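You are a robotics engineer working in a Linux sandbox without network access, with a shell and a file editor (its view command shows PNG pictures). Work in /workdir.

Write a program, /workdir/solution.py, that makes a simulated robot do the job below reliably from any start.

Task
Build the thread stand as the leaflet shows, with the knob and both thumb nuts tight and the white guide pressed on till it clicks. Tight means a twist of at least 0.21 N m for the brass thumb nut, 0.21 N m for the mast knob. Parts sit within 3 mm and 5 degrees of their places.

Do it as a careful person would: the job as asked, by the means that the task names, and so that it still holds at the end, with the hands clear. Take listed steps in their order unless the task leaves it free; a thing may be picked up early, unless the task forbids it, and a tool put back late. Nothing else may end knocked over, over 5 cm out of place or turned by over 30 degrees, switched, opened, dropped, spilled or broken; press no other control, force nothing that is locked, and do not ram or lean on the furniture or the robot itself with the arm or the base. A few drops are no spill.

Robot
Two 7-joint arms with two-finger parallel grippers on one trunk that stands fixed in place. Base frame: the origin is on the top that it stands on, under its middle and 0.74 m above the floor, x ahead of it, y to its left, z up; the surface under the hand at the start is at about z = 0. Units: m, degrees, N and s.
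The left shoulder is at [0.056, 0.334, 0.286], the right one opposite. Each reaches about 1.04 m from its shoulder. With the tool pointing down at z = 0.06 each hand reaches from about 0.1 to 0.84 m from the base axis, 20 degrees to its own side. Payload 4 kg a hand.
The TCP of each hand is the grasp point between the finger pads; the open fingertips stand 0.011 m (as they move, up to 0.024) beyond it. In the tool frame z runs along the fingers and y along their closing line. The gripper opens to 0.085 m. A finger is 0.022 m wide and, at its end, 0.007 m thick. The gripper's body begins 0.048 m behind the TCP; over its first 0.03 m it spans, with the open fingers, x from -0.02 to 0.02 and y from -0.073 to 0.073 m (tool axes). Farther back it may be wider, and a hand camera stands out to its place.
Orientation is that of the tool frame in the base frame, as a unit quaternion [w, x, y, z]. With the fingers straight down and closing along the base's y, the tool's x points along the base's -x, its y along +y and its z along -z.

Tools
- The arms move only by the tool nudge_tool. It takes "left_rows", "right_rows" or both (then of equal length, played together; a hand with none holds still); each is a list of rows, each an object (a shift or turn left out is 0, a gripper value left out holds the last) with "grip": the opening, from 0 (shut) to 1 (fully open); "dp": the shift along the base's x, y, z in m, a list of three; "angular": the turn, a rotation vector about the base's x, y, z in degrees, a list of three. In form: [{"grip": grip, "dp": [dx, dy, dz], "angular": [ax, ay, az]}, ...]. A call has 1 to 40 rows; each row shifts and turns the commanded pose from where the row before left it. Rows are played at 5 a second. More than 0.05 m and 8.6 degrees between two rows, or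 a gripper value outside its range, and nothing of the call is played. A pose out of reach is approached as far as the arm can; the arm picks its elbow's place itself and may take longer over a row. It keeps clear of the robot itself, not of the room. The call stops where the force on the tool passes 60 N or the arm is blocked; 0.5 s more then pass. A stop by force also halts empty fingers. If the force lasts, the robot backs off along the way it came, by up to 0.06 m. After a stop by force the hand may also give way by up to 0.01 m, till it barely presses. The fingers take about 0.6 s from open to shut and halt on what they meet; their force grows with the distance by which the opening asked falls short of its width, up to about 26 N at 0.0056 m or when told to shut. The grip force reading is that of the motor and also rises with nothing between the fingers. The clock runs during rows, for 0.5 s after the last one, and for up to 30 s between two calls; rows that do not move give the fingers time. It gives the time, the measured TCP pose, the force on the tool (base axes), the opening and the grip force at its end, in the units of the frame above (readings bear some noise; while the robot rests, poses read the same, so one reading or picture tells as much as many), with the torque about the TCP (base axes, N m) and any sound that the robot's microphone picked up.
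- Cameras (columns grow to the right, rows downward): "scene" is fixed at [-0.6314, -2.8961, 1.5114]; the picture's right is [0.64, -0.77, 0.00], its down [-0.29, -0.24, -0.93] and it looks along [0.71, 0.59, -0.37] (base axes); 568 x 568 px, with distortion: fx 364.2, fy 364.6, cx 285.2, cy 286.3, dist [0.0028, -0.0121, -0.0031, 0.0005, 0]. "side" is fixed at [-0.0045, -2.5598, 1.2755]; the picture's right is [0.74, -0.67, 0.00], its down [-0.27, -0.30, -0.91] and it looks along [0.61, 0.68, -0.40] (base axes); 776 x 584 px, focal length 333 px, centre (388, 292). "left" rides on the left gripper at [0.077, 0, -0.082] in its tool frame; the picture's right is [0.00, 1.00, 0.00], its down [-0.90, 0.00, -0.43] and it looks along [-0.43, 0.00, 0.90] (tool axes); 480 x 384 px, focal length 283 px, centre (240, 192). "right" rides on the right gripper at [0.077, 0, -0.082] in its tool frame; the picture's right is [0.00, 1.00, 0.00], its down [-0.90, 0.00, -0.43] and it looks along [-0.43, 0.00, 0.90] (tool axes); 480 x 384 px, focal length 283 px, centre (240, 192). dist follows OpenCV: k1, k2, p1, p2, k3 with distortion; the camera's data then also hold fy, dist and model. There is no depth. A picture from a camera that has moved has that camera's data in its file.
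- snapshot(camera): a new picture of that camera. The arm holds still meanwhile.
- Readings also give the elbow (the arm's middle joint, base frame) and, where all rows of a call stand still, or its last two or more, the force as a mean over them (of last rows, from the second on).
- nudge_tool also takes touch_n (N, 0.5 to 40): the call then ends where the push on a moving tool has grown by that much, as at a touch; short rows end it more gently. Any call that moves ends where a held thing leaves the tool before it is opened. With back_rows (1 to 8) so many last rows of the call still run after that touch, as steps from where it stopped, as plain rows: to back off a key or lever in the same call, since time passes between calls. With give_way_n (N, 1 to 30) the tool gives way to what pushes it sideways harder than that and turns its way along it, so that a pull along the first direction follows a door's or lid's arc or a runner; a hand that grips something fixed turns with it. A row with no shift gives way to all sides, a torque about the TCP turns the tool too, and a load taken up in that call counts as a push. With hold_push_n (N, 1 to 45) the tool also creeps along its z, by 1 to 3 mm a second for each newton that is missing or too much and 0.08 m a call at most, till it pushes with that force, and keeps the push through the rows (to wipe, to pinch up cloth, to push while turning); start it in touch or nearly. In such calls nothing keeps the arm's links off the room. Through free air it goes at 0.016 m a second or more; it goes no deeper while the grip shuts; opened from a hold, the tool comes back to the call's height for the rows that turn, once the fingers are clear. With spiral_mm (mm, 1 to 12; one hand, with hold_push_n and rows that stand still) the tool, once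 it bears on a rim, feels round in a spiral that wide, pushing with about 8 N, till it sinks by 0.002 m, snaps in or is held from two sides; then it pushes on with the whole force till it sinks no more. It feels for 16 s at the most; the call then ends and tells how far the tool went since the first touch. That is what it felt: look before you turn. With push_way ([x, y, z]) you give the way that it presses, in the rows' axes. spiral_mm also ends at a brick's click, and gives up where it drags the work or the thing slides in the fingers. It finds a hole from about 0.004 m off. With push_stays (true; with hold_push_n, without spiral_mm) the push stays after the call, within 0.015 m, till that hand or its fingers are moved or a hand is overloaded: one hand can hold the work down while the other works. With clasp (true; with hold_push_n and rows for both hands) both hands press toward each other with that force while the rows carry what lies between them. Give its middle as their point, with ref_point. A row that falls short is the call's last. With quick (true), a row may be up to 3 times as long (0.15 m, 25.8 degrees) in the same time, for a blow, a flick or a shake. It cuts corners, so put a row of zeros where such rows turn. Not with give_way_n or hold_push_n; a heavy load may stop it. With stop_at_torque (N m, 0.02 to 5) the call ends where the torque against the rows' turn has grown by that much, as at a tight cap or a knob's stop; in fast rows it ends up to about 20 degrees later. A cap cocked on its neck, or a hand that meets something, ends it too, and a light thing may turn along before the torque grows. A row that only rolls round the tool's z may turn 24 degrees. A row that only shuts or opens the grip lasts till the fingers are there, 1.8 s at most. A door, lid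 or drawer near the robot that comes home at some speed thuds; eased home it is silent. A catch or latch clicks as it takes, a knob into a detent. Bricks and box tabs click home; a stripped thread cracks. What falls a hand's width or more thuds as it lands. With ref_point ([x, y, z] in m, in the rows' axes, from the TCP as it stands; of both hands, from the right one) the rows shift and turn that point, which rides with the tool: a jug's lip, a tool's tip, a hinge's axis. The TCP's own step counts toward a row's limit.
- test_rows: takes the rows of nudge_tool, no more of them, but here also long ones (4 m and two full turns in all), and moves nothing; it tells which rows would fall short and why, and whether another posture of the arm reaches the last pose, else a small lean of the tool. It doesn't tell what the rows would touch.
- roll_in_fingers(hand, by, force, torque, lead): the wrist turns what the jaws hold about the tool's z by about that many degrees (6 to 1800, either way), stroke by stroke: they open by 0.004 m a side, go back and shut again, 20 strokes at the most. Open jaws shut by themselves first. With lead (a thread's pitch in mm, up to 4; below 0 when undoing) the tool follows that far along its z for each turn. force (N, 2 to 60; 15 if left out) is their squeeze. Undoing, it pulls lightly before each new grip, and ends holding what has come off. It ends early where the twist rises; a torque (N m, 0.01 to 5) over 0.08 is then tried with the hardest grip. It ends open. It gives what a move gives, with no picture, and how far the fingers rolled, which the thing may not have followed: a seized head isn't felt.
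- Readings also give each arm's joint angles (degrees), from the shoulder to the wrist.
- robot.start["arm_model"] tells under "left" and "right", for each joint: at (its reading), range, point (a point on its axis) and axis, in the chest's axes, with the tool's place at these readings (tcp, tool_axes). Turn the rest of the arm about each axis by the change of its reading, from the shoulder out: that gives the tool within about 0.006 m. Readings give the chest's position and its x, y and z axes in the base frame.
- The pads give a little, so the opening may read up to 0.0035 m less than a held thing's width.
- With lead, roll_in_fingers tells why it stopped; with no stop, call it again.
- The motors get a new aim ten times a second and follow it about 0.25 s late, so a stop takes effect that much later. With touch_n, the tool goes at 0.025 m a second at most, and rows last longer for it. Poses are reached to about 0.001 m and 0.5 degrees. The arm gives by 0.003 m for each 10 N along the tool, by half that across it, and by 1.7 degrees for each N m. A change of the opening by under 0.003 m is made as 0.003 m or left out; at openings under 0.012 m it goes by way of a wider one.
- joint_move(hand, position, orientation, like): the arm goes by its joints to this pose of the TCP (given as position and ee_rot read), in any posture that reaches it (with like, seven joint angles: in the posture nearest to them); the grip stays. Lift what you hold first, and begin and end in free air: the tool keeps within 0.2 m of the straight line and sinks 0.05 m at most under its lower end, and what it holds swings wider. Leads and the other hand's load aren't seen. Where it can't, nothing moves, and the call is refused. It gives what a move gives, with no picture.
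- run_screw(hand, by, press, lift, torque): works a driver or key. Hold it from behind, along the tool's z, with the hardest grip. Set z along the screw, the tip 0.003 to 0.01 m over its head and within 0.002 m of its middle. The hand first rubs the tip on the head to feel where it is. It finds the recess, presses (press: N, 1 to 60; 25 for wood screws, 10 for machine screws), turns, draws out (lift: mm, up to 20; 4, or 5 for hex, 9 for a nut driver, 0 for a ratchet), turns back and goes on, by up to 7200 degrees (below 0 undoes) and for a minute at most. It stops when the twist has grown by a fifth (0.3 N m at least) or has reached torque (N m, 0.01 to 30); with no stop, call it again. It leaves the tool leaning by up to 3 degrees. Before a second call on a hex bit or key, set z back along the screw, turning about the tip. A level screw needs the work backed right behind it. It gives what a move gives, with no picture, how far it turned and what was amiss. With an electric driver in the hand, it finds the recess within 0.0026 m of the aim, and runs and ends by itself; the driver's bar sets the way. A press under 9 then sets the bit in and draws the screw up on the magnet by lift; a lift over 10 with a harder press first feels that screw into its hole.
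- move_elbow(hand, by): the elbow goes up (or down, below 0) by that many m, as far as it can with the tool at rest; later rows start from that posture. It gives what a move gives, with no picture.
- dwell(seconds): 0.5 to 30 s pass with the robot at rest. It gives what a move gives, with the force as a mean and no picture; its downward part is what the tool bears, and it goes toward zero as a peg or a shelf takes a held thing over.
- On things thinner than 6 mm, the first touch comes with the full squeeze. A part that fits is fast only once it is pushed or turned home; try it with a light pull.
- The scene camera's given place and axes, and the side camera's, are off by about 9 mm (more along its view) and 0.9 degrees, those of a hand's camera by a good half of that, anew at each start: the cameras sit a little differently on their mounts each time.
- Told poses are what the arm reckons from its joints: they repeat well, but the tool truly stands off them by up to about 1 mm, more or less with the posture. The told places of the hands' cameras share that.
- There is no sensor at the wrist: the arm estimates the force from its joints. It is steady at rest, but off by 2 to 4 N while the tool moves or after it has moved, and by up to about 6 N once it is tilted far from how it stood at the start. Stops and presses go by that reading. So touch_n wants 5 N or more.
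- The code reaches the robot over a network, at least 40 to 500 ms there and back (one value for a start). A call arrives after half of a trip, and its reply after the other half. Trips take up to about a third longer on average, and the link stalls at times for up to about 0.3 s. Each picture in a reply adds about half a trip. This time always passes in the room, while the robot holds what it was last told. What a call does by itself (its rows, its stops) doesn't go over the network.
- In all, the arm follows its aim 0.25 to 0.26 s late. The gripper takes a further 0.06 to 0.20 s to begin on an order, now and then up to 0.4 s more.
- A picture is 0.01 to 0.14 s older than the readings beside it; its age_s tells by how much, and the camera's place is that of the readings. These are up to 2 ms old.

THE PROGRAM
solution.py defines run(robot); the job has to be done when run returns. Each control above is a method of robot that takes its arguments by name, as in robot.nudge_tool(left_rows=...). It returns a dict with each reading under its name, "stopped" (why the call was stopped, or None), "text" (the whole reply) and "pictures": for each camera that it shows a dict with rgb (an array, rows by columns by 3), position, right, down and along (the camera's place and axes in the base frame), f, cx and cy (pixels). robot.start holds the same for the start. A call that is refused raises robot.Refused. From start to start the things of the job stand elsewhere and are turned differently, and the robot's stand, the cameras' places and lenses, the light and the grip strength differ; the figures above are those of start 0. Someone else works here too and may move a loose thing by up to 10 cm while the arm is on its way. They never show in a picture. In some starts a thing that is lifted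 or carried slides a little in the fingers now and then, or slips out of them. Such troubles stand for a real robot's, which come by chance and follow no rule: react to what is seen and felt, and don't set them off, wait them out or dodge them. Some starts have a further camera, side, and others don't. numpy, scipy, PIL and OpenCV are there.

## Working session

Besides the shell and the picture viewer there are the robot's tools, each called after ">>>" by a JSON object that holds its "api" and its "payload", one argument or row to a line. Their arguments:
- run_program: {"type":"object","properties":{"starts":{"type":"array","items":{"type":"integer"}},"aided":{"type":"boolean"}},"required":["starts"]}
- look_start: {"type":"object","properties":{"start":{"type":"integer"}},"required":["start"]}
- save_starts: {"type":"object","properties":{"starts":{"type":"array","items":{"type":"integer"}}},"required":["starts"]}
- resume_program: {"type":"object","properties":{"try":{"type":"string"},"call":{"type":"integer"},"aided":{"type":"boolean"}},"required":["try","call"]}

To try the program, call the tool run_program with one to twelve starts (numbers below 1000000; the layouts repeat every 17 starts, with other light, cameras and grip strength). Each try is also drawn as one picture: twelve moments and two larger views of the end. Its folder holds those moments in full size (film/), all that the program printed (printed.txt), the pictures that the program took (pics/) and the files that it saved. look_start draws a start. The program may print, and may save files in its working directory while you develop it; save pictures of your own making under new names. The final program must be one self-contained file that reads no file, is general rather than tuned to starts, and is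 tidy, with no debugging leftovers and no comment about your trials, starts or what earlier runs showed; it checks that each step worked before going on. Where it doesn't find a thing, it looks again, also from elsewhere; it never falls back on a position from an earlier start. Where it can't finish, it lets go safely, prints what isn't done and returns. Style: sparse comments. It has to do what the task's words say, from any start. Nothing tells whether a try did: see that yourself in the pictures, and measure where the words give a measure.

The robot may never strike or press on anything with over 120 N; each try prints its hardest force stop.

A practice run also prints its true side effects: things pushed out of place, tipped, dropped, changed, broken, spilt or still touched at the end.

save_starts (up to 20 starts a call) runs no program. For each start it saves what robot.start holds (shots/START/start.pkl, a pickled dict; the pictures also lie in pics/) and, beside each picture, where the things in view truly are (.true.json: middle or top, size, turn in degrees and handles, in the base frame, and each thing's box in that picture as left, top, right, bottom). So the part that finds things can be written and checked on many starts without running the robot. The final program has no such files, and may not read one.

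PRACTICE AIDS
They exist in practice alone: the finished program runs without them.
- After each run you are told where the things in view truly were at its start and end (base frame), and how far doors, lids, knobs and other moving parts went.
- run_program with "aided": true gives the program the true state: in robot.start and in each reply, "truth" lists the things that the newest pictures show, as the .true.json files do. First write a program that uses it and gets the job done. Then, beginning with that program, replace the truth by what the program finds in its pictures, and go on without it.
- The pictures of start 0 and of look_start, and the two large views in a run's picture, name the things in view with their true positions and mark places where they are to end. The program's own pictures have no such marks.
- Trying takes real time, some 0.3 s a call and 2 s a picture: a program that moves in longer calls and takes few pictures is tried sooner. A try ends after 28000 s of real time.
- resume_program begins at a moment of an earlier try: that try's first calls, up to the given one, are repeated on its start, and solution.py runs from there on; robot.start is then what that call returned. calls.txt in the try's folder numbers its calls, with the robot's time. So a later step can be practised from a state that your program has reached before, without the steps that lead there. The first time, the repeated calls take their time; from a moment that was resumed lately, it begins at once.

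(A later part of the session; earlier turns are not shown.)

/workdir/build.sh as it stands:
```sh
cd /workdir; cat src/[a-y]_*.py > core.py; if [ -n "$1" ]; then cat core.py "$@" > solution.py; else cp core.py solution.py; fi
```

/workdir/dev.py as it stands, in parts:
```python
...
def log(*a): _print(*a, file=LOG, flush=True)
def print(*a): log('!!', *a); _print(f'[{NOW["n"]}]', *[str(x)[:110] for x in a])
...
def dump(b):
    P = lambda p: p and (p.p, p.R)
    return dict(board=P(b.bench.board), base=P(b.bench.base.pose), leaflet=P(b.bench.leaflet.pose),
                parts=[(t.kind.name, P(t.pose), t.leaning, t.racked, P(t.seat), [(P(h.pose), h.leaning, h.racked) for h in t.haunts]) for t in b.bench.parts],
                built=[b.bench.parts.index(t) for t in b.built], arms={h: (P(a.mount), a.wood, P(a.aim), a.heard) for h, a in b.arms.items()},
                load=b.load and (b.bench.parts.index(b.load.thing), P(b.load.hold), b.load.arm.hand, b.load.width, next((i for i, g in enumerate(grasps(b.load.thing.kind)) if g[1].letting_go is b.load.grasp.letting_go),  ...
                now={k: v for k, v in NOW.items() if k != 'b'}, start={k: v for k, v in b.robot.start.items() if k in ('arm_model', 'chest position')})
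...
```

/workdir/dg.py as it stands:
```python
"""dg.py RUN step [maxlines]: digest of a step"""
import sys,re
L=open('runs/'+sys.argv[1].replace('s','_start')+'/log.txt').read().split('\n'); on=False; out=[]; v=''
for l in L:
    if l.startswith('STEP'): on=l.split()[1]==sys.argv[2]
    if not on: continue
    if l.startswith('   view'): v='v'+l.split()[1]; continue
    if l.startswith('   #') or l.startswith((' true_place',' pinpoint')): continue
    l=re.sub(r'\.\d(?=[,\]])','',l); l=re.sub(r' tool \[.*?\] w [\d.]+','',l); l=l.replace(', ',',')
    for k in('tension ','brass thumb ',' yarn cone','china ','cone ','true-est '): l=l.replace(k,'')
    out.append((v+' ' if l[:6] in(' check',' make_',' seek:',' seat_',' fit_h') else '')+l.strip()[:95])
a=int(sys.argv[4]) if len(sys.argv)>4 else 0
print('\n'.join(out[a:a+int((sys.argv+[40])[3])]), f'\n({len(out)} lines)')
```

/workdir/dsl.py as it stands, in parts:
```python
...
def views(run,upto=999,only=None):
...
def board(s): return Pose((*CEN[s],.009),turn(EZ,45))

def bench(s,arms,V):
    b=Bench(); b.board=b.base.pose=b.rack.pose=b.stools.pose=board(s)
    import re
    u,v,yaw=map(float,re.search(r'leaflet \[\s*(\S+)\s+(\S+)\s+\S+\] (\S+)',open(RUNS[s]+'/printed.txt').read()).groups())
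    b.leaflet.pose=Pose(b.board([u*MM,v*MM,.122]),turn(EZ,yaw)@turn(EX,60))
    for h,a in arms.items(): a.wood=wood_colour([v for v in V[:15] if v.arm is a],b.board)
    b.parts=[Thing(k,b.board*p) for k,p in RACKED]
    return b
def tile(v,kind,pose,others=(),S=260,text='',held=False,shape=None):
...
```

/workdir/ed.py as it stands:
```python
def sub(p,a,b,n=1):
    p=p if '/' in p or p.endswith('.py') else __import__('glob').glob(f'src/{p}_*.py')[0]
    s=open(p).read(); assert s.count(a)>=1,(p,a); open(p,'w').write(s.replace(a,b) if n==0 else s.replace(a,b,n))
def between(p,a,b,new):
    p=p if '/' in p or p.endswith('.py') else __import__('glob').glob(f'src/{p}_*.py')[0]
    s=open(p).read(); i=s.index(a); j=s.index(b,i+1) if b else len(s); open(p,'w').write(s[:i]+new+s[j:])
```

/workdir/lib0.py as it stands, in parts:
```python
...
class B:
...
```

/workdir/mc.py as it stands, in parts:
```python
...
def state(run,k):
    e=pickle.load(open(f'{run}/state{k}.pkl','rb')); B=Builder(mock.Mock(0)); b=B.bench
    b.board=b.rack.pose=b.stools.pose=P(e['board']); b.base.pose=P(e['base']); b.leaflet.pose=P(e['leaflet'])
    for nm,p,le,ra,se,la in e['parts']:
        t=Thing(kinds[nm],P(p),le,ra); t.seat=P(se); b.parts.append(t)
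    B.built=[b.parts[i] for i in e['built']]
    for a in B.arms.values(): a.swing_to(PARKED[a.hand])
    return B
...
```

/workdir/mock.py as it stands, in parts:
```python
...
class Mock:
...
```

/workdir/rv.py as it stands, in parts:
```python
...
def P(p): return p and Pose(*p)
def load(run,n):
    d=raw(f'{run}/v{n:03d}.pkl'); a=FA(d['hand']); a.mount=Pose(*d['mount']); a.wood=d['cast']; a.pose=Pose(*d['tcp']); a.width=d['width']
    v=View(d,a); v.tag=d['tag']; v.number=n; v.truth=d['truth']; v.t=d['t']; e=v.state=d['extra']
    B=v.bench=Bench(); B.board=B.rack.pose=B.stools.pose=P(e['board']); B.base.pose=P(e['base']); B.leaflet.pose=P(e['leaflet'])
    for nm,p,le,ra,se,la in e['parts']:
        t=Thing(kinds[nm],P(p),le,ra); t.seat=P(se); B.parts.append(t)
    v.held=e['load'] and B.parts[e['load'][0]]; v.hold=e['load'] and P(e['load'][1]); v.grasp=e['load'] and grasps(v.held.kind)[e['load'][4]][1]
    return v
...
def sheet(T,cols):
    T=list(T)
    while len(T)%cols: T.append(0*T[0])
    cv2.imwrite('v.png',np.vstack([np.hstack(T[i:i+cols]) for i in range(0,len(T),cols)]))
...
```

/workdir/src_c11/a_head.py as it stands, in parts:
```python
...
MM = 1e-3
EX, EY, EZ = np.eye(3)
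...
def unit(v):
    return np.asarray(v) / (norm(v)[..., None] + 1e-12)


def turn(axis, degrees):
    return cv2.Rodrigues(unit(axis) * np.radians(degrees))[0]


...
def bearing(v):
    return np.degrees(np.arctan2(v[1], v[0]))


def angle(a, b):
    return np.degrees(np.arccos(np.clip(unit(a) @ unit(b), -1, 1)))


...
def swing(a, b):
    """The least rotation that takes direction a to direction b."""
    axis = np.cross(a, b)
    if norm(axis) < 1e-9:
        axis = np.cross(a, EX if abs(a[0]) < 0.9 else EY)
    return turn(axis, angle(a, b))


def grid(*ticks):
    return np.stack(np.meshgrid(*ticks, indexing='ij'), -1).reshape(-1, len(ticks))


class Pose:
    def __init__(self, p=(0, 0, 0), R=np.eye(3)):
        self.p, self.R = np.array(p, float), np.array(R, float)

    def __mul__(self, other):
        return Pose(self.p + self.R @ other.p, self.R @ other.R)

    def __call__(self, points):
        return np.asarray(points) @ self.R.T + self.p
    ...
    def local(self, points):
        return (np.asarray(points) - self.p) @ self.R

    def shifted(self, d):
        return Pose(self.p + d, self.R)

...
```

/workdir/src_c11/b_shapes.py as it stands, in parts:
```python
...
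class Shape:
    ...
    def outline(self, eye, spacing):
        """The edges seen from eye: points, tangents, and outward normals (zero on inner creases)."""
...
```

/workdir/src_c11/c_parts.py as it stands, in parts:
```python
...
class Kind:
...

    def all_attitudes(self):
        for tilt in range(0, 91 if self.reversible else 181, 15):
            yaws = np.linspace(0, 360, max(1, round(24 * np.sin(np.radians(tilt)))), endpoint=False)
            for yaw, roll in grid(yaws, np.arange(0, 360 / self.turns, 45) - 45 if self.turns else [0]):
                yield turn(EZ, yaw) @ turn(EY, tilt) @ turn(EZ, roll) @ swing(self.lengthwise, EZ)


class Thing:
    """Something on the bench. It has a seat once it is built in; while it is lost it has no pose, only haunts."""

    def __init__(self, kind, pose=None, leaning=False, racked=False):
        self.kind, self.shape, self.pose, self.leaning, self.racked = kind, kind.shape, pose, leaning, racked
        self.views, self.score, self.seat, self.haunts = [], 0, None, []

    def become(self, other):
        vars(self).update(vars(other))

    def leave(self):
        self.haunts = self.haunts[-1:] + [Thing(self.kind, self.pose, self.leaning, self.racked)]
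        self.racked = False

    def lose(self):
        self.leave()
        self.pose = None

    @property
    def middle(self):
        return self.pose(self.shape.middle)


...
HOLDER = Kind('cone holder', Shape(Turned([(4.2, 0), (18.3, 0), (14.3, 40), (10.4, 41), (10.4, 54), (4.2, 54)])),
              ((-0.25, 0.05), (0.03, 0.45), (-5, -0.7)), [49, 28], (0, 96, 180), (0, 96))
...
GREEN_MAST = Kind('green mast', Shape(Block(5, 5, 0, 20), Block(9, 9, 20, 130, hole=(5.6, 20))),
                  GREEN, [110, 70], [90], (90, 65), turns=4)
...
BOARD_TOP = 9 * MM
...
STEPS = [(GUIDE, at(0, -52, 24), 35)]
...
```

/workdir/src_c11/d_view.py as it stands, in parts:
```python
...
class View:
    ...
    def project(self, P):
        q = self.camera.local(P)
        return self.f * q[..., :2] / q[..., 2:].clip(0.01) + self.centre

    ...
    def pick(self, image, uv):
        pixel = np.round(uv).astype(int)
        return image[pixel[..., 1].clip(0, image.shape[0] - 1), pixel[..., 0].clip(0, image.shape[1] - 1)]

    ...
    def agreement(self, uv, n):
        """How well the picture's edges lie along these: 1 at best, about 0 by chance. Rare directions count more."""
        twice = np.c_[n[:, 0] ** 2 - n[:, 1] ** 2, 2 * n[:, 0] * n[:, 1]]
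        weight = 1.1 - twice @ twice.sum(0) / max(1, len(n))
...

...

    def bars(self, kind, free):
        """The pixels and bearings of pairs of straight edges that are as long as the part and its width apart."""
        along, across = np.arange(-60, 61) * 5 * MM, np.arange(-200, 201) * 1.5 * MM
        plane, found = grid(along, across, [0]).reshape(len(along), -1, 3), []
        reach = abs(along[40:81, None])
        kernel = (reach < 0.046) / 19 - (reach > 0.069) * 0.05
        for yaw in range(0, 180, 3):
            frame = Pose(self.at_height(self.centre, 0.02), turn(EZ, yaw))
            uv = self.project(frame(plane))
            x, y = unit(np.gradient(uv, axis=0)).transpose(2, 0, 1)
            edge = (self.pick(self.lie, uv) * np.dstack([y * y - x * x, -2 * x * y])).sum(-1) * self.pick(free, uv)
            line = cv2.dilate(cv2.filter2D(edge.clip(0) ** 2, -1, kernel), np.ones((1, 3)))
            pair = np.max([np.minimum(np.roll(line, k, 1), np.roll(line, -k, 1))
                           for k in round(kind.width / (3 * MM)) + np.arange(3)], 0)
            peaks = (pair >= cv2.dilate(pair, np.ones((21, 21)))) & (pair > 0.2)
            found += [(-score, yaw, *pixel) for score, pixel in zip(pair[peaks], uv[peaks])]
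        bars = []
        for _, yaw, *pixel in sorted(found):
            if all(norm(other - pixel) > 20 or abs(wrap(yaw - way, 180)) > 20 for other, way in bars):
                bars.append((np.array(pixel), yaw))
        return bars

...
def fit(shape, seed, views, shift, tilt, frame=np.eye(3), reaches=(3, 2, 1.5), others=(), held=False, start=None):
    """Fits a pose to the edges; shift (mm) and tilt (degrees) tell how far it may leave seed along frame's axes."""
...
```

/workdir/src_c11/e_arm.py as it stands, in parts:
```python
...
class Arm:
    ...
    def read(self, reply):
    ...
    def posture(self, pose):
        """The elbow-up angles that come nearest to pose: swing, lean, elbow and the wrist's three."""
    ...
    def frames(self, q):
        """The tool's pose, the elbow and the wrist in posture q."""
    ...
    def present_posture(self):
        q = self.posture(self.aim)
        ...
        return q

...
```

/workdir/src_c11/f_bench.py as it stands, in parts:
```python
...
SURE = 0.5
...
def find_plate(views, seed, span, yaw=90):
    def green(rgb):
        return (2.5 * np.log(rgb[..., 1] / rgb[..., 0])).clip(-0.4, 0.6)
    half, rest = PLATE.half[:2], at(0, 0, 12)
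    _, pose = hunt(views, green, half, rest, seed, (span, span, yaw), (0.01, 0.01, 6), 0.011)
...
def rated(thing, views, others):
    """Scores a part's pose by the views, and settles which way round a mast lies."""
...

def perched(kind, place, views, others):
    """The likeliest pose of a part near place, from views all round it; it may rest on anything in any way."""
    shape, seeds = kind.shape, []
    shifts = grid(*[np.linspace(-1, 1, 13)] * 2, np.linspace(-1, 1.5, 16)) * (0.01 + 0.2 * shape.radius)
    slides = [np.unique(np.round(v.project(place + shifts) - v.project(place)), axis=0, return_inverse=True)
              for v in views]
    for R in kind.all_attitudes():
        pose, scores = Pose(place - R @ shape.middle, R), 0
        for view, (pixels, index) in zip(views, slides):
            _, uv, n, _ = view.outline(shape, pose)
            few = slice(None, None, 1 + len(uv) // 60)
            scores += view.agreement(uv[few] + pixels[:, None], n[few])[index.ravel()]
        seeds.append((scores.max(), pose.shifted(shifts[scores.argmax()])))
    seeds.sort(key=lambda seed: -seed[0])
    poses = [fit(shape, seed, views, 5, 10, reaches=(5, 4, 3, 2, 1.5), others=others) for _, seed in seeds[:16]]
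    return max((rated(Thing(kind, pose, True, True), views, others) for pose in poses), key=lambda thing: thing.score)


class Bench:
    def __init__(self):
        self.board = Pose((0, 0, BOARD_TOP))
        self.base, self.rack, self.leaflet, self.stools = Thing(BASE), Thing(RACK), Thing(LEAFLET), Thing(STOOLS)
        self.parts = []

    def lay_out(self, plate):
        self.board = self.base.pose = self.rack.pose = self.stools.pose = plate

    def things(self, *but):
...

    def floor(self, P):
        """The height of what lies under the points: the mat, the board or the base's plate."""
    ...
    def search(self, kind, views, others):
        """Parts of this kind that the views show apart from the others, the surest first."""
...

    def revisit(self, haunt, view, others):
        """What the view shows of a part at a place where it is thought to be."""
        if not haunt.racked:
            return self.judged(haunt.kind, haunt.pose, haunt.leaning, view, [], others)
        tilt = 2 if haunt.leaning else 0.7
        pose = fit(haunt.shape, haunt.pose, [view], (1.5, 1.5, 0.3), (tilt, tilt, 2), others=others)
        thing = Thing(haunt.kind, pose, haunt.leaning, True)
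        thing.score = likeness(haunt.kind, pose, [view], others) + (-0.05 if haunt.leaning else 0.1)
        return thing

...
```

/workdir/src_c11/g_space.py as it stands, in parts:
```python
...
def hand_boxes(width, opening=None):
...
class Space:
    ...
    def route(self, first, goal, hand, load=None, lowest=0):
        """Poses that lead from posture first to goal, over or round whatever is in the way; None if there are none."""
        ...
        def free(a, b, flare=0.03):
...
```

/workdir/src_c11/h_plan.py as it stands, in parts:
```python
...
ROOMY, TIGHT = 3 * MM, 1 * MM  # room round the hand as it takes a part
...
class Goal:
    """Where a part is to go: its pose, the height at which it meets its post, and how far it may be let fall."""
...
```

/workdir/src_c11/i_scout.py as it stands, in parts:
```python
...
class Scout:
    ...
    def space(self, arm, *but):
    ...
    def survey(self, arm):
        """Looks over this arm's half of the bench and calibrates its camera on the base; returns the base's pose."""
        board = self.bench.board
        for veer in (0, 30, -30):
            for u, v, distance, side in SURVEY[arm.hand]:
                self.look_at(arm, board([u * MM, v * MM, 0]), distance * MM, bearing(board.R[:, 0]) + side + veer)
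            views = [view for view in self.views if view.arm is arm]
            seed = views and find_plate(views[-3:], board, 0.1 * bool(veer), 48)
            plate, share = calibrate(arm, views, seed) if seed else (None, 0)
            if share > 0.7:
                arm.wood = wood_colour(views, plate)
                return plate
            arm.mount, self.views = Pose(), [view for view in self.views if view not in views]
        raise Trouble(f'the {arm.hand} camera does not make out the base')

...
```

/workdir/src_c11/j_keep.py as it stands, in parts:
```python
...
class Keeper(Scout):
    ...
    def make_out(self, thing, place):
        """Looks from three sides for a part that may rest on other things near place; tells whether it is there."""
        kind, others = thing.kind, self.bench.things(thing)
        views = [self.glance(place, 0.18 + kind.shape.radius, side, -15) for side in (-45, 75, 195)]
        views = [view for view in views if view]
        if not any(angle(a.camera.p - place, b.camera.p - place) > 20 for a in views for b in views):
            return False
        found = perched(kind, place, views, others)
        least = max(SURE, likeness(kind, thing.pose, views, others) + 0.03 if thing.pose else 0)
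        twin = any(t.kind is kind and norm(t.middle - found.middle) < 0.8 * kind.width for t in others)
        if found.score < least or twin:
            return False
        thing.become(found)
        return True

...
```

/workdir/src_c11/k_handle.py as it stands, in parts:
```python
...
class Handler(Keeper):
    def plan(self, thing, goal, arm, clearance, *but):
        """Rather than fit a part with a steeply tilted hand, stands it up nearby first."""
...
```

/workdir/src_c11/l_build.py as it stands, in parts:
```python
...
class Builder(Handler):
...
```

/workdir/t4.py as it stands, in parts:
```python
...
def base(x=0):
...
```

View /workdir/v.png

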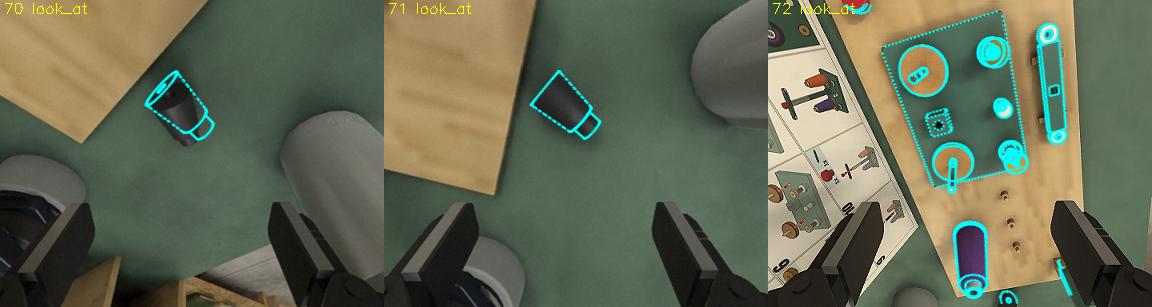

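```bash
cd /workdir && export OMP_NUM_THREADS=1 && cat > t71.py <<'E'
from rv import *
import mock,time
v=load('runs/029_start97',71); b=v.bench
m=mock.Mock(0); m.start.update(v.state['start']); B=Builder(m); B.bench=b
for h,a in B.arms.items(): a.aim=a.pose=P(v.state['arms'][h][2]); a.joints[6]=a.side*a.posture(a.aim)[5]
t=min([t for t in b.parts if t.kind is HOLDER],key=lambda t:b.board.local(t.middle)[0])
kind,place,entry=STEPS[11]; goal=Goal(kind.shape,b.base.pose*place,BOARD_TOP+entry*MM)
for k in range(4):
    p=B.plan(t,goal,B.arms['right'],ROOMY); a=p.arm
    t0=time.time(); r=B.space(a).route(a.present_posture(),p.standoff,hand_boxes(.05))
    print(a.hand,p.grasp.tilt,a.posture(p.pick).round(),[x.round(2) for x in a.frames(a.posture(p.pick))[1:]],r and len(r),time.time()-t0)
    if r or not hasattr(a,'barred'): break
    a.barred.append(a.posture(p.pick))
E
python3 t71.py; python3 rv.py 029_start92 3 0.8 -91 -92 -93 -94 -95 -96; grep -n "#35[0-9] \|#36[0-2] " runs/029_start92/log.txt | cut -c1-190
```

```text
left 30 [-115.   79.   55.   47.   98. -156.] [array([-0.12, -0.04,  0.36]), array([-0.21, -0.25,  0.15])] None 3.776052951812744
494:   view 91 #350 take
496:   #351 t793.4 r12 [-345.2, -110.1, 124.6] F[1.0, -0.1, 2.4] w31.6 J3,7 4,15 e0.70 {'touch_n': 9} 
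497:   #352 t794.3 r1 [-345.2, -110.1, 124.6] F[1.3, -0.3, 2.4] w18.0 J3,7 4,15 e0.70  
498:   #353 t795.6 r4 [-346.2, -110.2, 154.7] F[-0.3, -1.2, -2.4] w18.0 J3,7 4,14 e0.70  
499:   #354 t798.6 r18 [-81.3, -36.8, 221.5] F[-0.8, -0.1, -0.1] w0.0 J3,7 4,-0 e0.65  {'stopped': 'row 11 : the held thing left the tool; the commanded pose is now th', 'stopped in row': 't
501:   #355 t799.7 r1 [-81.1, -36.7, 221.4] F[-0.7, -1.3, -0.4] w32.0 J3,7 4,-0 e0.65  
502:   #356 t800.7 r2 [-81.6, -36.5, 252.2] F[-0.1, -1.6, -0.5] w32.0 J3,7 4,-0 e0.65  
503:   #357 t803.7 r12 [-429.3, -345.1, 290.3] F[0.7, 0.2, 1.0] w32.0 J3,7 26,4 e0.71  
504:   #358 t807.0 l13 [8.1, -2.3, 236.9] F[-0.8, 0.9, 1.0] w85.2 J3,7 20,-49 e0.68  
505:   view 92 #359 look_at
507:   #360 t811.1 l13 [334.8, 304.1, 331.1] F[-0.3, -0.1, 0.0] w85.2 J3,7 30,12 e0.67  
508:   #361 t813.3 r6 [-345.1, -118.0, 227.9] F[1.2, -0.5, 0.3] w85.2 J3,7 2,-76 e0.71  
509:   view 93 #362 look_at
```

View /workdir/v.png

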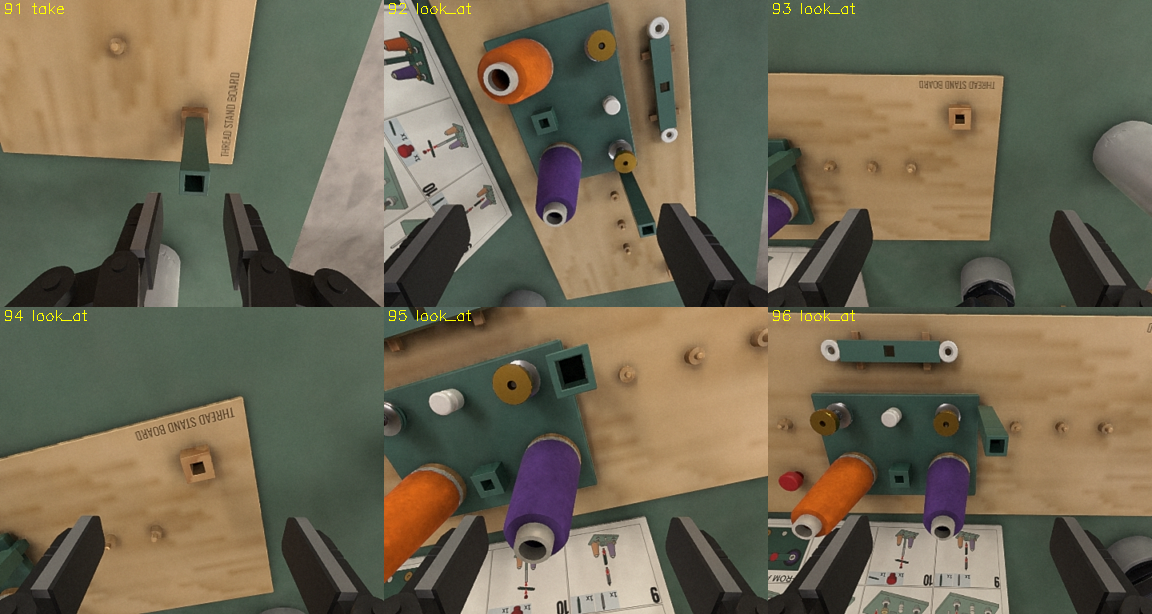

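```bash
cd /workdir && export OMP_NUM_THREADS=1 && cat ed.py && cat > e1.py <<'E'
from ed import *
sub('f','''        return (2.5 * np.log(rgb[..., 1] / rgb[..., 0])).clip(-0.4, 0.6)
''','''        hue = 2.5 * np.log(rgb[..., 1] / rgb[..., 0])
        return (hue - np.percentile(hue, 15)).clip(0, 1)
''')
sub('i','''            seed = views and find_plate(views[-3:], board, 0.1 * bool(veer), 48)
''','''            seed = views and (find_plate(views[-3:], board, 0.1 * bool(veer), 48) or board)
''')
between('f','def perched(','class Bench:','''def tumbles(kind, place, views):
    """Likely poses of a part that lies near place in any way, from views all round it."""
    shape, seeds = kind.shape, []
    shifts = grid(*[np.linspace(-1, 1, 13)] * 2, np.linspace(-1, 1.5, 16)) * (0.01 + 0.2 * shape.radius)
    slides = [np.unique(np.round(v.project(place + shifts) - v.project(place)), axis=0, return_inverse=True)
              for v in views]
    for R in (R for way in directions(90 if kind.reversible else 180, 15) for R in kind.along(way, 45)):
        pose, scores = Pose(place - R @ shape.middle, R), 0
        for view, (pixels, index) in zip(views, slides):
            _, uv, n, _ = view.outline(shape, pose)
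            few = slice(None, None, 1 + len(uv) // 60)
            scores += view.agreement(uv[few] + pixels[:, None], n[few])[index.ravel()]
        seeds.append((scores.max(), pose.shifted(shifts[scores.argmax()])))
    return [pose for _, pose in sorted(seeds, key=lambda seed: -seed[0])[:16]]


def struts(kind, feet, views):
    """Likely poses of a long part that stands or leans with its lower end on one of these points."""
    shape, bars = kind.shape, []
    lies = [cv2.GaussianBlur(view.lie * view.free[..., None], (0, 0), 1.5) for view in views]
    for way in directions(84, 6):
        axes, scores = feet[:, None] + np.linspace(0.4, 1.6, 6)[:, None] * shape.radius * way, 0
        for view, lie in zip(views, lies):
            side = 0.0105 * unit(np.cross(way, feet - view.camera.p))[:, None]
            uv = view.project(np.array([axes - side, axes + side]))
            x, y = unit(uv[:, :, -1] - uv[:, :, 0]).transpose(2, 0, 1)
            scores += (view.pick(lie, uv).mean(2) * np.dstack([y * y - x * x, -2 * x * y])).sum(2).min(0)
        bars.append((scores.max(), feet[scores.argmax()] + shape.radius * way, way))
    return [Pose(middle - R @ shape.middle, R) for _, middle, way in sorted(bars, key=lambda bar: -bar[0])[:5]
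            for end in ((1,) if kind.reversible else (1, -1)) for R in kind.along(end * way, 30)]


''')
between('c','    def all_attitudes','class Thing:','''    def along(self, way, step):
        """The attitudes, step degrees apart, in which its length points this way."""
        R = turn(EZ, bearing(way)) @ turn(EY, angle(way, EZ))
        spin = np.arange(0, 360 / self.turns, step) if self.turns else [0]
        return [R @ turn(EZ, roll) @ swing(self.lengthwise, EZ) for roll in spin]


''')
sub('a','''class Pose:''','''def directions(widest, step):
    """Directions, about step degrees apart, up to widest degrees from the vertical."""
    for tilt in range(0, widest + 1, step):
        for yaw in np.linspace(0, 360, max(1, round(360 / step * np.sin(np.radians(tilt)))), endpoint=False):
            yield turn(EZ, yaw) @ turn(EY, tilt) @ EZ


class Pose:''')
sub('f','''    def revisit(self''','''    def perched(self, kind, place, views, others):
        """The likeliest pose of a part near place, from views all round it; it may rest on anything."""
        seeds = tumbles(kind, place, views)
        if kind.turns:
            feet = place * [1, 1, 0] + grid(*[np.arange(-25, 26) * 4 * MM] * 2, [2 * MM])
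            seeds += struts(kind, feet + self.floor(feet)[:, None] * EZ, views)
        poses = [fit(kind.shape, seed, views, 5, 10, reaches=(5, 4, 3, 2, 1.5), others=others) for seed in seeds]
        return max((rated(Thing(kind, pose, True, True), views, others) for pose in poses), key=lambda t: t.score)

    def revisit(self''')
sub('j','found = perched(kind','found = self.bench.perched(kind')
E
python3 e1.py; sh build.sh; cat > t72.py <<'E'
from rv import *
import time
run='runs/029_start92'
for ns in ((106,107,108),(157,158,159),(225,226,227),(228,229,230),(315,316,317),(92,95,96),(154,155,156)):
    V=[load(run,n) for n in ns]; b=V[0].bench; t0=time.time()
    f=b.perched(GREEN_MAST,b.board([-.081,-.037,.05]),V,b.things())
    print(ns,(b.board.local(f.middle)*1e3).round(1),round(angle(f.pose.z,EZ)),round(f.score,2),round(time.time()-t0,1),[round(v.outline(f.shape,f.pose,b.things())[3],2) for v in V])
E
python3 t72.py
```

```text
def sub(p,a,b,n=1):
    p=p if '/' in p or p.endswith('.py') else __import__('glob').glob(f'src/{p}_*.py')[0]
    s=open(p).read(); assert s.count(a)>=1,(p,a); open(p,'w').write(s.replace(a,b) if n==0 else s.replace(a,b,n))
def between(p,a,b,new):
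    p=p if '/' in p or p.endswith('.py') else __import__('glob').glob(f'src/{p}_*.py')[0]
    s=open(p).read(); i=s.index(a); j=s.index(b,i+1) if b else len(s); open(p,'w').write(s[:i]+new+s[j:])
(106, 107, 108) [ -20.4 -102.3   48.2] 119 0.24 12.0 [np.float64(0.34), np.float64(1.0), np.float64(1.0)]
(157, 158, 159) [-110.   -54.3   67. ] 1 0.52 11.9 [np.float64(1.0), np.float64(0.93), np.float64(1.0)]
(225, 226, 227) [-83.3 -56.5  45.2] 59 0.21 13.4 [np.float64(0.78), np.float64(0.87), np.float64(0.93)]
(228, 229, 230) [ -17.9 -112.2   45.1] 121 0.26 13.4 [np.float64(0.99), np.float64(0.52), np.float64(0.84)]
(315, 316, 317) [-109.9  -54.2   65.6] 0 0.61 12.8 [np.float64(1.0), np.float64(0.95), np.float64(1.0)]
(92, 95, 96) [-109.9  -53.5   65.4] 1 0.68 12.2 [np.float64(0.81), np.float64(1.0), np.float64(1.0)]
(154, 155, 156) [-86.  -35.5  49.8] 34 0.23 10.9 [np.float64(0.07), np.float64(0.86), np.float64(0.0)]
```

```bash
cd /workdir && export OMP_NUM_THREADS=1 && cat > t73.py <<'E'
from rv import *
run='runs/029_start92'
V=[load(run,n) for n in (92,95,96)]; b=V[0].bench
T=b.perched(GREEN_MAST,b.board([-.081,-.037,.05]),V,b.things()); pickle.dump((T.pose.p,T.pose.R),open('m92.pkl','wb'))
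tl=[]
for ns in ((106,107,108),(157,158,159),(225,226,227),(228,229,230)):
    V=[load(run,n) for n in ns]
    feet=b.board([-.081,-.037,.05])*[1,1,0]+grid(*[np.arange(-25,26)*4*MM]*2,[2*MM])
    S=struts(GREEN_MAST,feet+b.floor(feet)[:,None]*EZ,V)
    print(ns,round(rated(Thing(GREEN_MAST,T.pose,True,True),V,b.things()).score,2),[((b.board.local(s(T.shape.middle))*1e3).round().tolist(),round(angle(s.z,EZ))) for s in S[::6]])
    tl+=[tile(v,GREEN_MAST,T.pose,b.things(),190) for v in V]
sheet(tl,6)
E
python3 t73.py
```

```text
(106, 107, 108) 0.52 [([2.0, -107.0, 41.0], 54), ([-35.0, -112.0, 35.0], 60), ([-11.0, -113.0, 29.0], 66), ([1.0, -128.0, 9.0], 84), ([5.0, -110.0, 35.0], 60)]
(157, 158, 159) 0.56 [([1.0, -123.0, 16.0], 78), ([-4.0, -124.0, 9.0], 84), ([-111.0, -55.0, 68.0], 6), ([-10.0, -119.0, 22.0], 72), ([-29.0, -117.0, 29.0], 66)]
(225, 226, 227) 0.55 [([1.0, -123.0, 16.0], 78), ([-25.0, -116.0, 29.0], 66), ([10.0, -127.0, 9.0], 84), ([-6.0, -122.0, 16.0], 78), ([-25.0, -120.0, 22.0], 72)]
(228, 229, 230) 0.49 [([-29.0, -117.0, 29.0], 66), ([-25.0, -120.0, 16.0], 78), ([-33.0, -114.0, 35.0], 60), ([-27.0, -119.0, 22.0], 72), ([-59.0, -84.0, 22.0], 72)]
```

View /workdir/v.png

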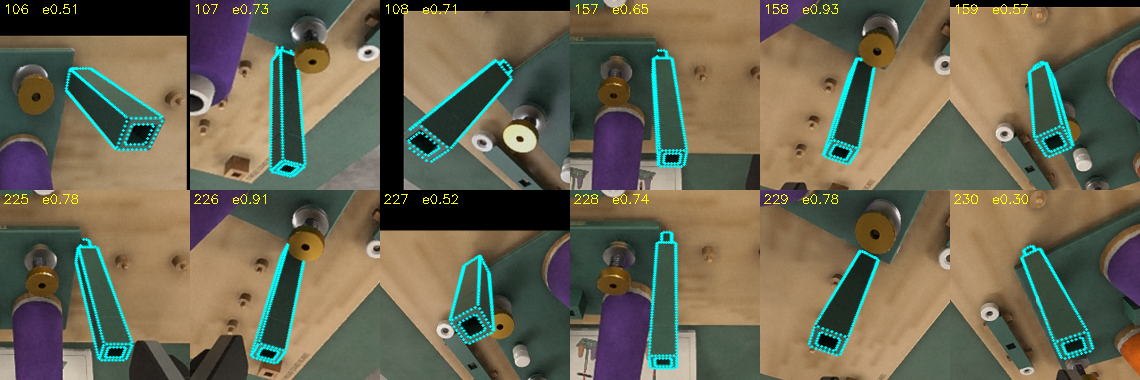

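```bash
cd /workdir && export OMP_NUM_THREADS=1 && cat > e2.py <<'E'
from ed import *
sub('f','def struts(kind, feet, views):','def struts(kind, feet, views, others):')
sub('f','[cv2.GaussianBlur(view.lie * view.free[..., None], (0, 0), 1.5) for view in views]','[cv2.GaussianBlur(view.lie * view.unexplained(others)[..., None], (0, 0), 1.5) for view in views]')
sub('f','* EZ, views)','* EZ, views, others)')
sub('d','''    def bars(self''','''    def unexplained(self, things):
        """The free pixels that lie on no edge of these things."""
        free = self.free.copy()
        for x, y in np.vstack([self.outline(thing.shape, thing.pose)[1] for thing in things]):
            cv2.circle(free, (round(x), round(y)), 3, 0, -1)
        return free

    def bars(self''')
E
python3 e2.py; sh build.sh; cat > t72.py <<'E'
from rv import *
import time,re
run='runs/029_start92'
L=open(run+'/log.txt').read().split('\n'); k=0
for i,l in enumerate(L):
    if l.startswith('   view'): n=int(l.split()[1])
    if l.startswith(' make_out'):
        k+=1
        if k%2!=int(sys.argv[1]) or k>24: continue
        p=np.array(eval(re.search(r'at (\[.*?\])',l).group(1)))/1e3
        V=[load(run,m) for m in (n-2,n-1,n)]; b=V[0].bench; t0=time.time()
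        f=b.perched(GREEN_MAST,b.board(p),V,b.things())
        print(n,(p*1e3).round(),(b.board.local(f.middle)*1e3).round(1),round(angle(f.pose.z,EZ)),round(f.score,2),round(time.time()-t0,1))
E
python3 t72.py 0 > a.txt & python3 t72.py 1; wait; cat a.txt
```

```text
105 [-345. -110.   66.] [-337.4 -149.2    7.5] 71 0.18 11.6
111 [-331. -156.    9.] [-335.  -150.5  -10.6] 90 0.26 12.0
159 [-88. -92.  36.] [-110.2  -54.    65.1] 0 0.61 12.8
174 [ 44. 109.   9.] [-12.5 132.4   4.3] 91 0.33 11.9
227 [-53. -82.  23.] [-110.5  -53.9   65.2] 0 0.62 11.7
244 [-345. -110.   66.] [-347.3 -140.6   57.3] 46 0.19 12.4
250 [50. 83. 22.] [  6.1 132.4   5.7] 89 0.32 12.8
299 [ 62. 112.   9.] [ 99.6 133.2  15.4] 105 0.33 12.6
314 [-332. -154.    9.] [-334.3 -150.7   -9.6] 90 0.26 11.9
366 [402. -73.  14.] [483.7  -8.   35.9] 119 0.16 10.7
381 [-345. -110.   66.] [-354.8 -152.    -3. ] 89 0.23 12.0
387 [26.  7. 22.] [-30.1 121.3  31.6] 115 0.3 12.7
108 [-28.   4.  37.] [-110.6  -54.3   65.8] 3 0.34 13.1
156 [27. 88. 24.] [ 69.8 131.8   3.6] 89 0.34 13.4
171 [-345. -110.   66.] [-347.4 -140.3   57.9] 46 0.19 12.0
177 [-328. -155.    9.] [-334.7 -150.3  -10.8] 90 0.26 10.9
230 [-116. -120.    9.] [-47.1 -79.6  47.5] 131 0.19 11.8
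247 [224. 118.  15.] [205.5 135.4  10.4] 104 0.29 12.6
296 [-46. -81.  25.] [-110.   -53.7   65.2] 0 0.65 12.6
311 [-345. -110.   66.] [-338.  -153.3   -2.5] 101 0.2 11.8
317 [-124.  -22.   23.] [-109.9  -54.2   65.6] 0 0.61 12.6
369 [ 57. 104.  12.] [ 93.8 134.3  12.3] 72 0.32 12.2
384 [-29.  45.  22.] [-49.2 129.2  32.5] 116 0.32 12.3
433 [-26. -87.  19.] [-109.3  -53.9   66.6] 2 0.46 12.1
```

```bash
cd /workdir && export OMP_NUM_THREADS=1 && cat > e3.py <<'E'
from ed import *
between('f','    return [Pose(middle - R @ shape.middle, R) for _, middle, way in sorted(bars','class Bench:','''    return [pose for _, *bar in sorted(bars, key=lambda bar: -bar[0])[:6] for pose in kind.along(*bar, 45)]


''')
between('f','    for R in (R for way in directions','        for view, (pixels, index)','''    for pose in (pose for way in directions(90, 15) for pose in kind.along(place, way, 45)):
        scores = 0
''')
between('c','    def along','class Thing:','''    def along(self, middle, way, step):
        """Its poses along a line, with either end first, rolled in steps of so many degrees."""
        spin = np.arange(0, 360 / self.turns, step) if self.turns else [0]
        for flip, roll in grid([0] if self.reversible else [0, 180], spin):
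            R = swing(EZ, way) @ turn(EZ, bearing(way) + roll) @ turn(EY, flip) @ swing(self.lengthwise, EZ)
            yield Pose(middle - R @ self.shape.middle, R)


''')
between('f','    def perched(self','    def revisit(self','''    def perched(self, kind, place, views, others):
        """The likeliest pose of a part near place, from views all round it; it may rest on anything."""
        def best(seeds):
            poses = [fit(kind.shape, seed, views, 5, 10, reaches=(5, 4, 3, 2, 1.5), others=others) for seed in seeds]
            return max((rated(Thing(kind, pose, True, True), views, others) for pose in poses), key=lambda t: t.score)

        if not kind.turns:
            return best(tumbles(kind, place, views))
        feet = place * [1, 1, 0] + grid(*[np.arange(-25, 26) * 4 * MM] * 2, [2 * MM])
        found = best(tumbles(kind, place, views) + struts(kind, feet + self.floor(feet)[:, None] * EZ, views, others))
        return best([found.pose, *kind.along(found.middle, found.pose.R @ kind.lengthwise, 15)])

''')
sub('j','least = max(SURE, likeness','least = max(SURE - 0.08 * bool(kind.turns), likeness')
E
python3 e3.py; sh build.sh; sed -i 's/if k%2!=int(sys.argv\[1\]) or k>24: continue/if n not in eval(sys.argv[1]): continue/' t72.py; python3 t72.py 108,159,227,230 > a.txt & python3 t72.py 433,156,174,317; wait; cat a.txt; cat drop.py; cat mk.py
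```

```text
156 [27. 88. 24.] [ -9.6 132.7   5. ] 91 0.32 14.1
174 [ 44. 109.   9.] [ -6.5 136.3   9.2] 73 0.34 13.8
317 [-124.  -22.   23.] [-109.9  -54.2   65.6] 0 0.61 13.6
433 [-26. -87.  19.] [-110.   -53.9   64.8] 0 0.62 14.1
108 [-28.   4.  37.] [-110.7  -53.8   65.2] 0 0.66 14.2
159 [-88. -92.  36.] [-110.2  -54.    65.1] 0 0.61 14.3
227 [-53. -82.  23.] [-110.5  -53.9   65.2] 0 0.62 14.5
230 [-116. -120.    9.] [-47.1 -79.7  47.4] 131 0.17 14.6


# dev: forced drops
DROP = {'rng': None, 'armed': False}
_bi = Builder.build_in
def build_in(self, kind, *a):
    if DROP['rng'] is None:
        DROP['rng'] = np.random.default_rng(int(abs(self.bench.board.p[0]) * 1e7) % 100000)
    DROP['armed'] = DROP['rng'].random() < (0.25 if kind is DISC else 0.45)
    _bi(self, kind, *a)
Builder.build_in = build_in
_play = Arm.play
def play(self, poses, opening=None, then=None, **o):
    b = NOW['b']
    if DROP['armed'] and b.load and b.load.arm is self and traceback.extract_stack()[-2].name == 'travel':
        DROP['armed'] = False
        k = min(len(poses) // 2, max(0, int(DROP['rng'].integers(-2, 9))))
        _play(self, [self.aim] + poses[:k], None, min(0.085, self.width + 0.012))
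        log('DROP', b.load.thing.kind.name, k, uvz((self.pose * b.load.hold)(b.load.thing.shape.middle)))
        _play(self, [self.aim], 0)
        return 'dropped'
    return _play(self, poses, opening, then, **o)
Arm.play = play
def print(*a):
    log('!!', *a)
    if str(a[0]).startswith(('Stopped', 'The thread')): _print(str(a[0])[:70])
"""mk.py [stop=N] [state=FILE] [extra.py..]: dev build"""
import sys,os,base64,pickle
os.system('sh build.sh dev.py'); s=open('solution.py').read()
for a in sys.argv[1:]:
    if a.startswith('stop='): s+=f'STOP = {a[5:]}\n'
    elif a.startswith('state='):
        d=pickle.load(open(a[6:],'rb')); d=d.get('extra',d); print('resume at call',d['now']['n']); s+=f'STATE = {base64.b64encode(pickle.dumps(d))!r}\n'
    else: s+=open(a).read()
open('solution.py','w').write(s)
```

```bash
cd /workdir && export OMP_NUM_THREADS=1 && python3 dg.py 029s95 14 50; grep -n "#38[0-8] " runs/029_start91/log.txt | cut -c1-170; grep -n "^!!" runs/029_start91/log.txt | cut -c1-200
```

```text
STEP 14 orange after call 328 t910.2 cpu 65
v79 check: True orange [275,114,56] t1 s0.76
plan: left cost 3 tilt 0 to [66,32,23]
v81 fit_held: [-0,0,-1] [0,7,-0] e0.13
v82 fit_held: [0,0,4] [0,11,-0] e0.10
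v83 fit_held: [-0,-0,-0] [-0,-0,0] e-0.00
lower: left 32.4 of 64,off [1,0]
v84 fit_held: [-0,-0,-4] [-0,0,0] e0.01
v85 fit_held: [-0,-0,-0] [0,0,-0] e0.02
lower: left 31.5 of 64,off [1,1]
v86 fit_held: [0,0,0] [0,-0,0] e0.03
lower: left 31.5 of 64,off [2,0]
!! the orange does not go on
!! the left hand fell short: None
!! the orange slipped out
follow_base: [0,0,0] 0.0
v89 seek: orange [-138,-47,31] t105 s0.69
v90 check: False orange [-138,-46,30] t104 s0.74L
v91 check: False orange [-138,-45,30] t104 s0.71L
v94 make_out: False at [-138,-46,30] orange [-138,-45,30] t104 s0.71 (4s)
plan: right cost 62 tilt 45 to [-180,-100,0] (3s)
!! the orange slipped out
follow_base: [0,0,0] 0.0
v98 seek: orange [-490,-48,15] t95 s0.68
v99 check: True orange [-490,-48,15] t96 s0.73
plan: right cost 72 tilt 30 to [66,32,23]
v101 fit_held: [-0,-0,-0] [-0,-0,0] e0.57
lower: left 2.1 of 64,off [-0,-0]
v102 seat_in: 0.43 0.6 
(29 lines)
526:   #380 t929.9 l4 [305.2, 87.1, 109.5] F[0.1, -0.1, -0.8] w46.1 J3,7 12,40 e0.58  
527:   #381 t931.6 l11 [203.8, 45.9, 129.0] F[2.0, 0.3, 2.6] w33.7 J3,7 7,44 e0.62  {'stopped': 'row 5 (: the held thing left the tool; the commanded pose is now th', 'st
528:   #382 t932.5 l1 [211.5, 47.2, 130.6] F[1.8, -0.2, 8.5] w32.4 J3,7 7,44 e0.61  
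529:   #383 t933.5 l2 [212.3, 47.0, 130.6] F[3.3, 0.0, 14.2] w32.0 J3,7 7,44 e0.61  
531:   #384 t935.6 l1 [213.3, 47.3, 131.4] F[1.1, 0.2, 0.4] w61.9 J3,7 7,43 e0.61  
532:   #385 t936.6 l2 [209.4, 49.2, 151.3] F[1.0, -1.7, -0.6] w61.9 J3,7 7,43 e0.62  
533:   #386 t938.7 l7 [-2.2, -8.7, 237.4] F[0.0, -0.8, -0.3] w84.8 J3,7 1,30 e0.66  
534:   view 97 #387 look_at
536:   #388 t941.5 l9 [305.5, 80.3, 228.4] F[1.0, -1.8, 0.4] w84.8 J3,7 8,52 e0.61  
103:!! the tension disc did not come up
463:!! the cone holder did not come up
530:!! the left hand fell short: stopped in row 5 (left hand): the held thing left the tool; the commanded pose is now the measured one
691:!! The thread stand is built.
```

```bash
cd /workdir && export OMP_NUM_THREADS=1 && python3 rv.py 029_start95 4 0.6 80 81 -82 83 -86 87 90 101; awk '/^STEP 14/,/^STEP 15/' runs/029_start95/log.txt | grep -v "view\|true_place\|fit_held" | cut -c1-150 | sed -n '5,36p'; awk '/^STEP 14/,/^STEP 15/' runs/029_start95/log.txt | grep -A8 "plan: right cost 62" | cut -c1-150
```

```text
 plan: left cost 3 tilt 0 tool [0.0, 0.0, 77.7] w 48.0 to [66.0, 32.0, 23.8] 
   #332 t920.5 l2 [275.9, 113.0, 154.8] F[-0.9, 0.6, 0.6] w62.4 J3,7 36,53 e0.60  
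 pinpoint: [0.2, -0.2, -0.1] 0.2deg like 0.76 
   #334 t925.1 l12 [275.2, 114.1, 79.0] F[1.1, 1.1, 0.8] w62.4 J3,7 33,55 e0.58 {'touch_n': 9} 
   #335 t927.1 l1 [274.9, 114.4, 79.1] F[0.6, 1.7, 0.3] w48.0 J3,7 33,55 e0.58  
   #336 t928.9 l4 [275.0, 114.2, 109.3] F[0.7, 0.3, -3.4] w48.0 J3,7 35,55 e0.59  
   #337 t931.9 l10 [68.5, 31.3, 185.1] F[6.3, 5.6, 1.6] w41.9 J3,7 28,62 e0.65  
   #339 t934.0 l2 [63.7, 33.7, 177.2] F[2.6, 1.7, 0.1] w41.9 J3,7 27,65 e0.64  
   #341 t936.1 l2 [65.9, 31.3, 184.0] F[0.8, 1.1, -2.6] w41.9 J3,7 29,58 e0.61  
   #343 t941.7 l26 [67.3, 32.2, 137.8] F[0.9, 2.3, -0.6] w41.9 J3,7 29,58 e0.60 {'touch_n': 7} {'stopped': 'row 19 : the force on the tool changed by 
 lower: left 32.4 of 64.7, off [1.5, 0.7] 
   #344 t944.4 l8 [69.9, 31.8, 132.5] F[2.0, 6.4, 8.0] w41.9 J3,7 29,58 e0.60 {'hold_push_n': 10} 
   #345 t949.8 l8 [82.8, 36.9, 112.7] F[1.5, 2.0, -0.4] w41.6 J3,7 27,62 e0.59 {'hold_push_n': 10, 'spiral_mm': 4} {'stopped': 'row 8 (: it sank and b
   #346 t953.7 l15 [82.7, 36.5, 184.9] F[0.4, 0.4, -2.3] w41.6 J3,7 27,62 e0.62  
   #347 t954.8 l1 [66.2, 32.3, 184.5] F[1.5, 2.1, -2.4] w41.6 J3,7 28,57 e0.62  
   #349 t956.9 l2 [65.8, 33.3, 179.8] F[0.7, 2.6, -1.9] w41.6 J3,7 31,52 e0.60  
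   #351 t962.5 l26 [68.0, 33.6, 132.9] F[2.0, 1.8, -0.1] w41.6 J3,7 30,51 e0.59 {'touch_n': 7} {'stopped': 'row 20 : the force on the tool changed by 
 lower: left 31.5 of 64.7, off [1.9, 1.1] 
   #352 t965.0 l8 [69.7, 33.6, 130.9] F[0.8, 6.3, 8.5] w41.6 J3,7 29,50 e0.59 {'hold_push_n': 10} 
   #353 t968.4 l8 [74.4, 37.0, 122.8] F[0.0, 1.8, 0.7] w41.6 J3,7 29,52 e0.59 {'hold_push_n': 10, 'spiral_mm': 4} {'stopped': 'row 8 (: it sank and be
   #354 t971.6 l12 [74.1, 37.0, 180.8] F[-1.3, 0.7, -0.9] w41.6 J3,7 29,52 e0.61  
   #355 t972.9 l1 [66.6, 33.1, 180.3] F[1.4, 0.5, -0.6] w41.6 J3,7 29,51 e0.60  
   #357 t978.4 l26 [68.7, 33.1, 133.1] F[1.2, 4.6, -1.5] w41.6 J3,7 29,51 e0.59 {'touch_n': 7} {'stopped': 'row 20 : the force on the tool changed by 
 lower: left 31.5 of 64.7, off [2.4, 0.4] 
   #358 t980.9 l8 [70.2, 33.4, 130.4] F[1.9, 7.3, 8.4] w41.6 J3,7 29,51 e0.59 {'hold_push_n': 10} 
   #359 t983.9 l8 [74.4, 36.8, 122.9] F[1.5, 2.7, 1.6] w41.6 J3,7 28,52 e0.59 {'hold_push_n': 10, 'spiral_mm': 4} {'stopped': 'row 8 (: it sank and be
   #360 t987.2 l12 [74.1, 36.8, 180.3] F[1.3, 0.7, -0.8] w41.6 J3,7 28,52 e0.61  
!! the orange yarn cone does not go on
   #361 t988.5 l2 [74.1, 37.3, 200.7] F[1.6, 1.9, -2.9] w41.6 J3,7 28,52 e0.62  
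   #362 t991.3 l7 [177.1, 76.7, 108.5] F[-1.7, -6.6, 14.4] w41.9 J3,7 29,56 e0.57  
   #363 t992.4 l1 [177.0, 77.4, 109.2] F[-1.4, -10.8, 16.8] w41.9 J3,7 29,55 e0.57  
   #364 t995.0 l8 [78.2, 43.5, 191.1] F[1.2, 2.2, -2.0] w41.9 J3,7 29,51 e0.62  
 plan: right cost 62 tilt 45 tool [12.2, 0.0, 78.2] w 47.8 to [-180.0, -100.0, 0.0] (3s)
   #386 t1050.0 r16 [-180.0, -115.0, 69.0] F[-1.9, -1.2, 2.4] w62.4 J3,7 -43,120 e0.47  
   view 95 #387 take
 pinpoint: [0.0, 0.3, 0.4] 1.3deg like 0.71 
   #388 t1054.3 r12 [-151.8, -66.2, 35.9] F[-0.7, -1.3, 4.1] w62.4 J3,7 -45,122 e0.42 {'touch_n': 9} 
   #389 t1056.2 r1 [-151.9, -66.0, 35.8] F[-0.5, -1.1, 4.2] w47.4 J3,7 -45,122 e0.42  
   #390 t1057.9 r4 [-151.4, -65.9, 66.4] F[-0.8, -1.8, 2.1] w47.4 J3,7 -46,121 e0.45  
   #391 t1060.9 r0 [-151.8, -65.6, 66.1] F[-0.8, -0.2, 1.6] w47.4 J3,7 -8,151 e0.53 {'by': 0.3} {'right hand out': 'row 1'}
   #392 t1064.3 r20 [-294.7, -40.9, 138.2] F[-2.9, 0.6, -0.2] w0.0 J3,7 10,89 e0.65  {'stopped': 'row 13 : the held thing left the tool; the commanded
```

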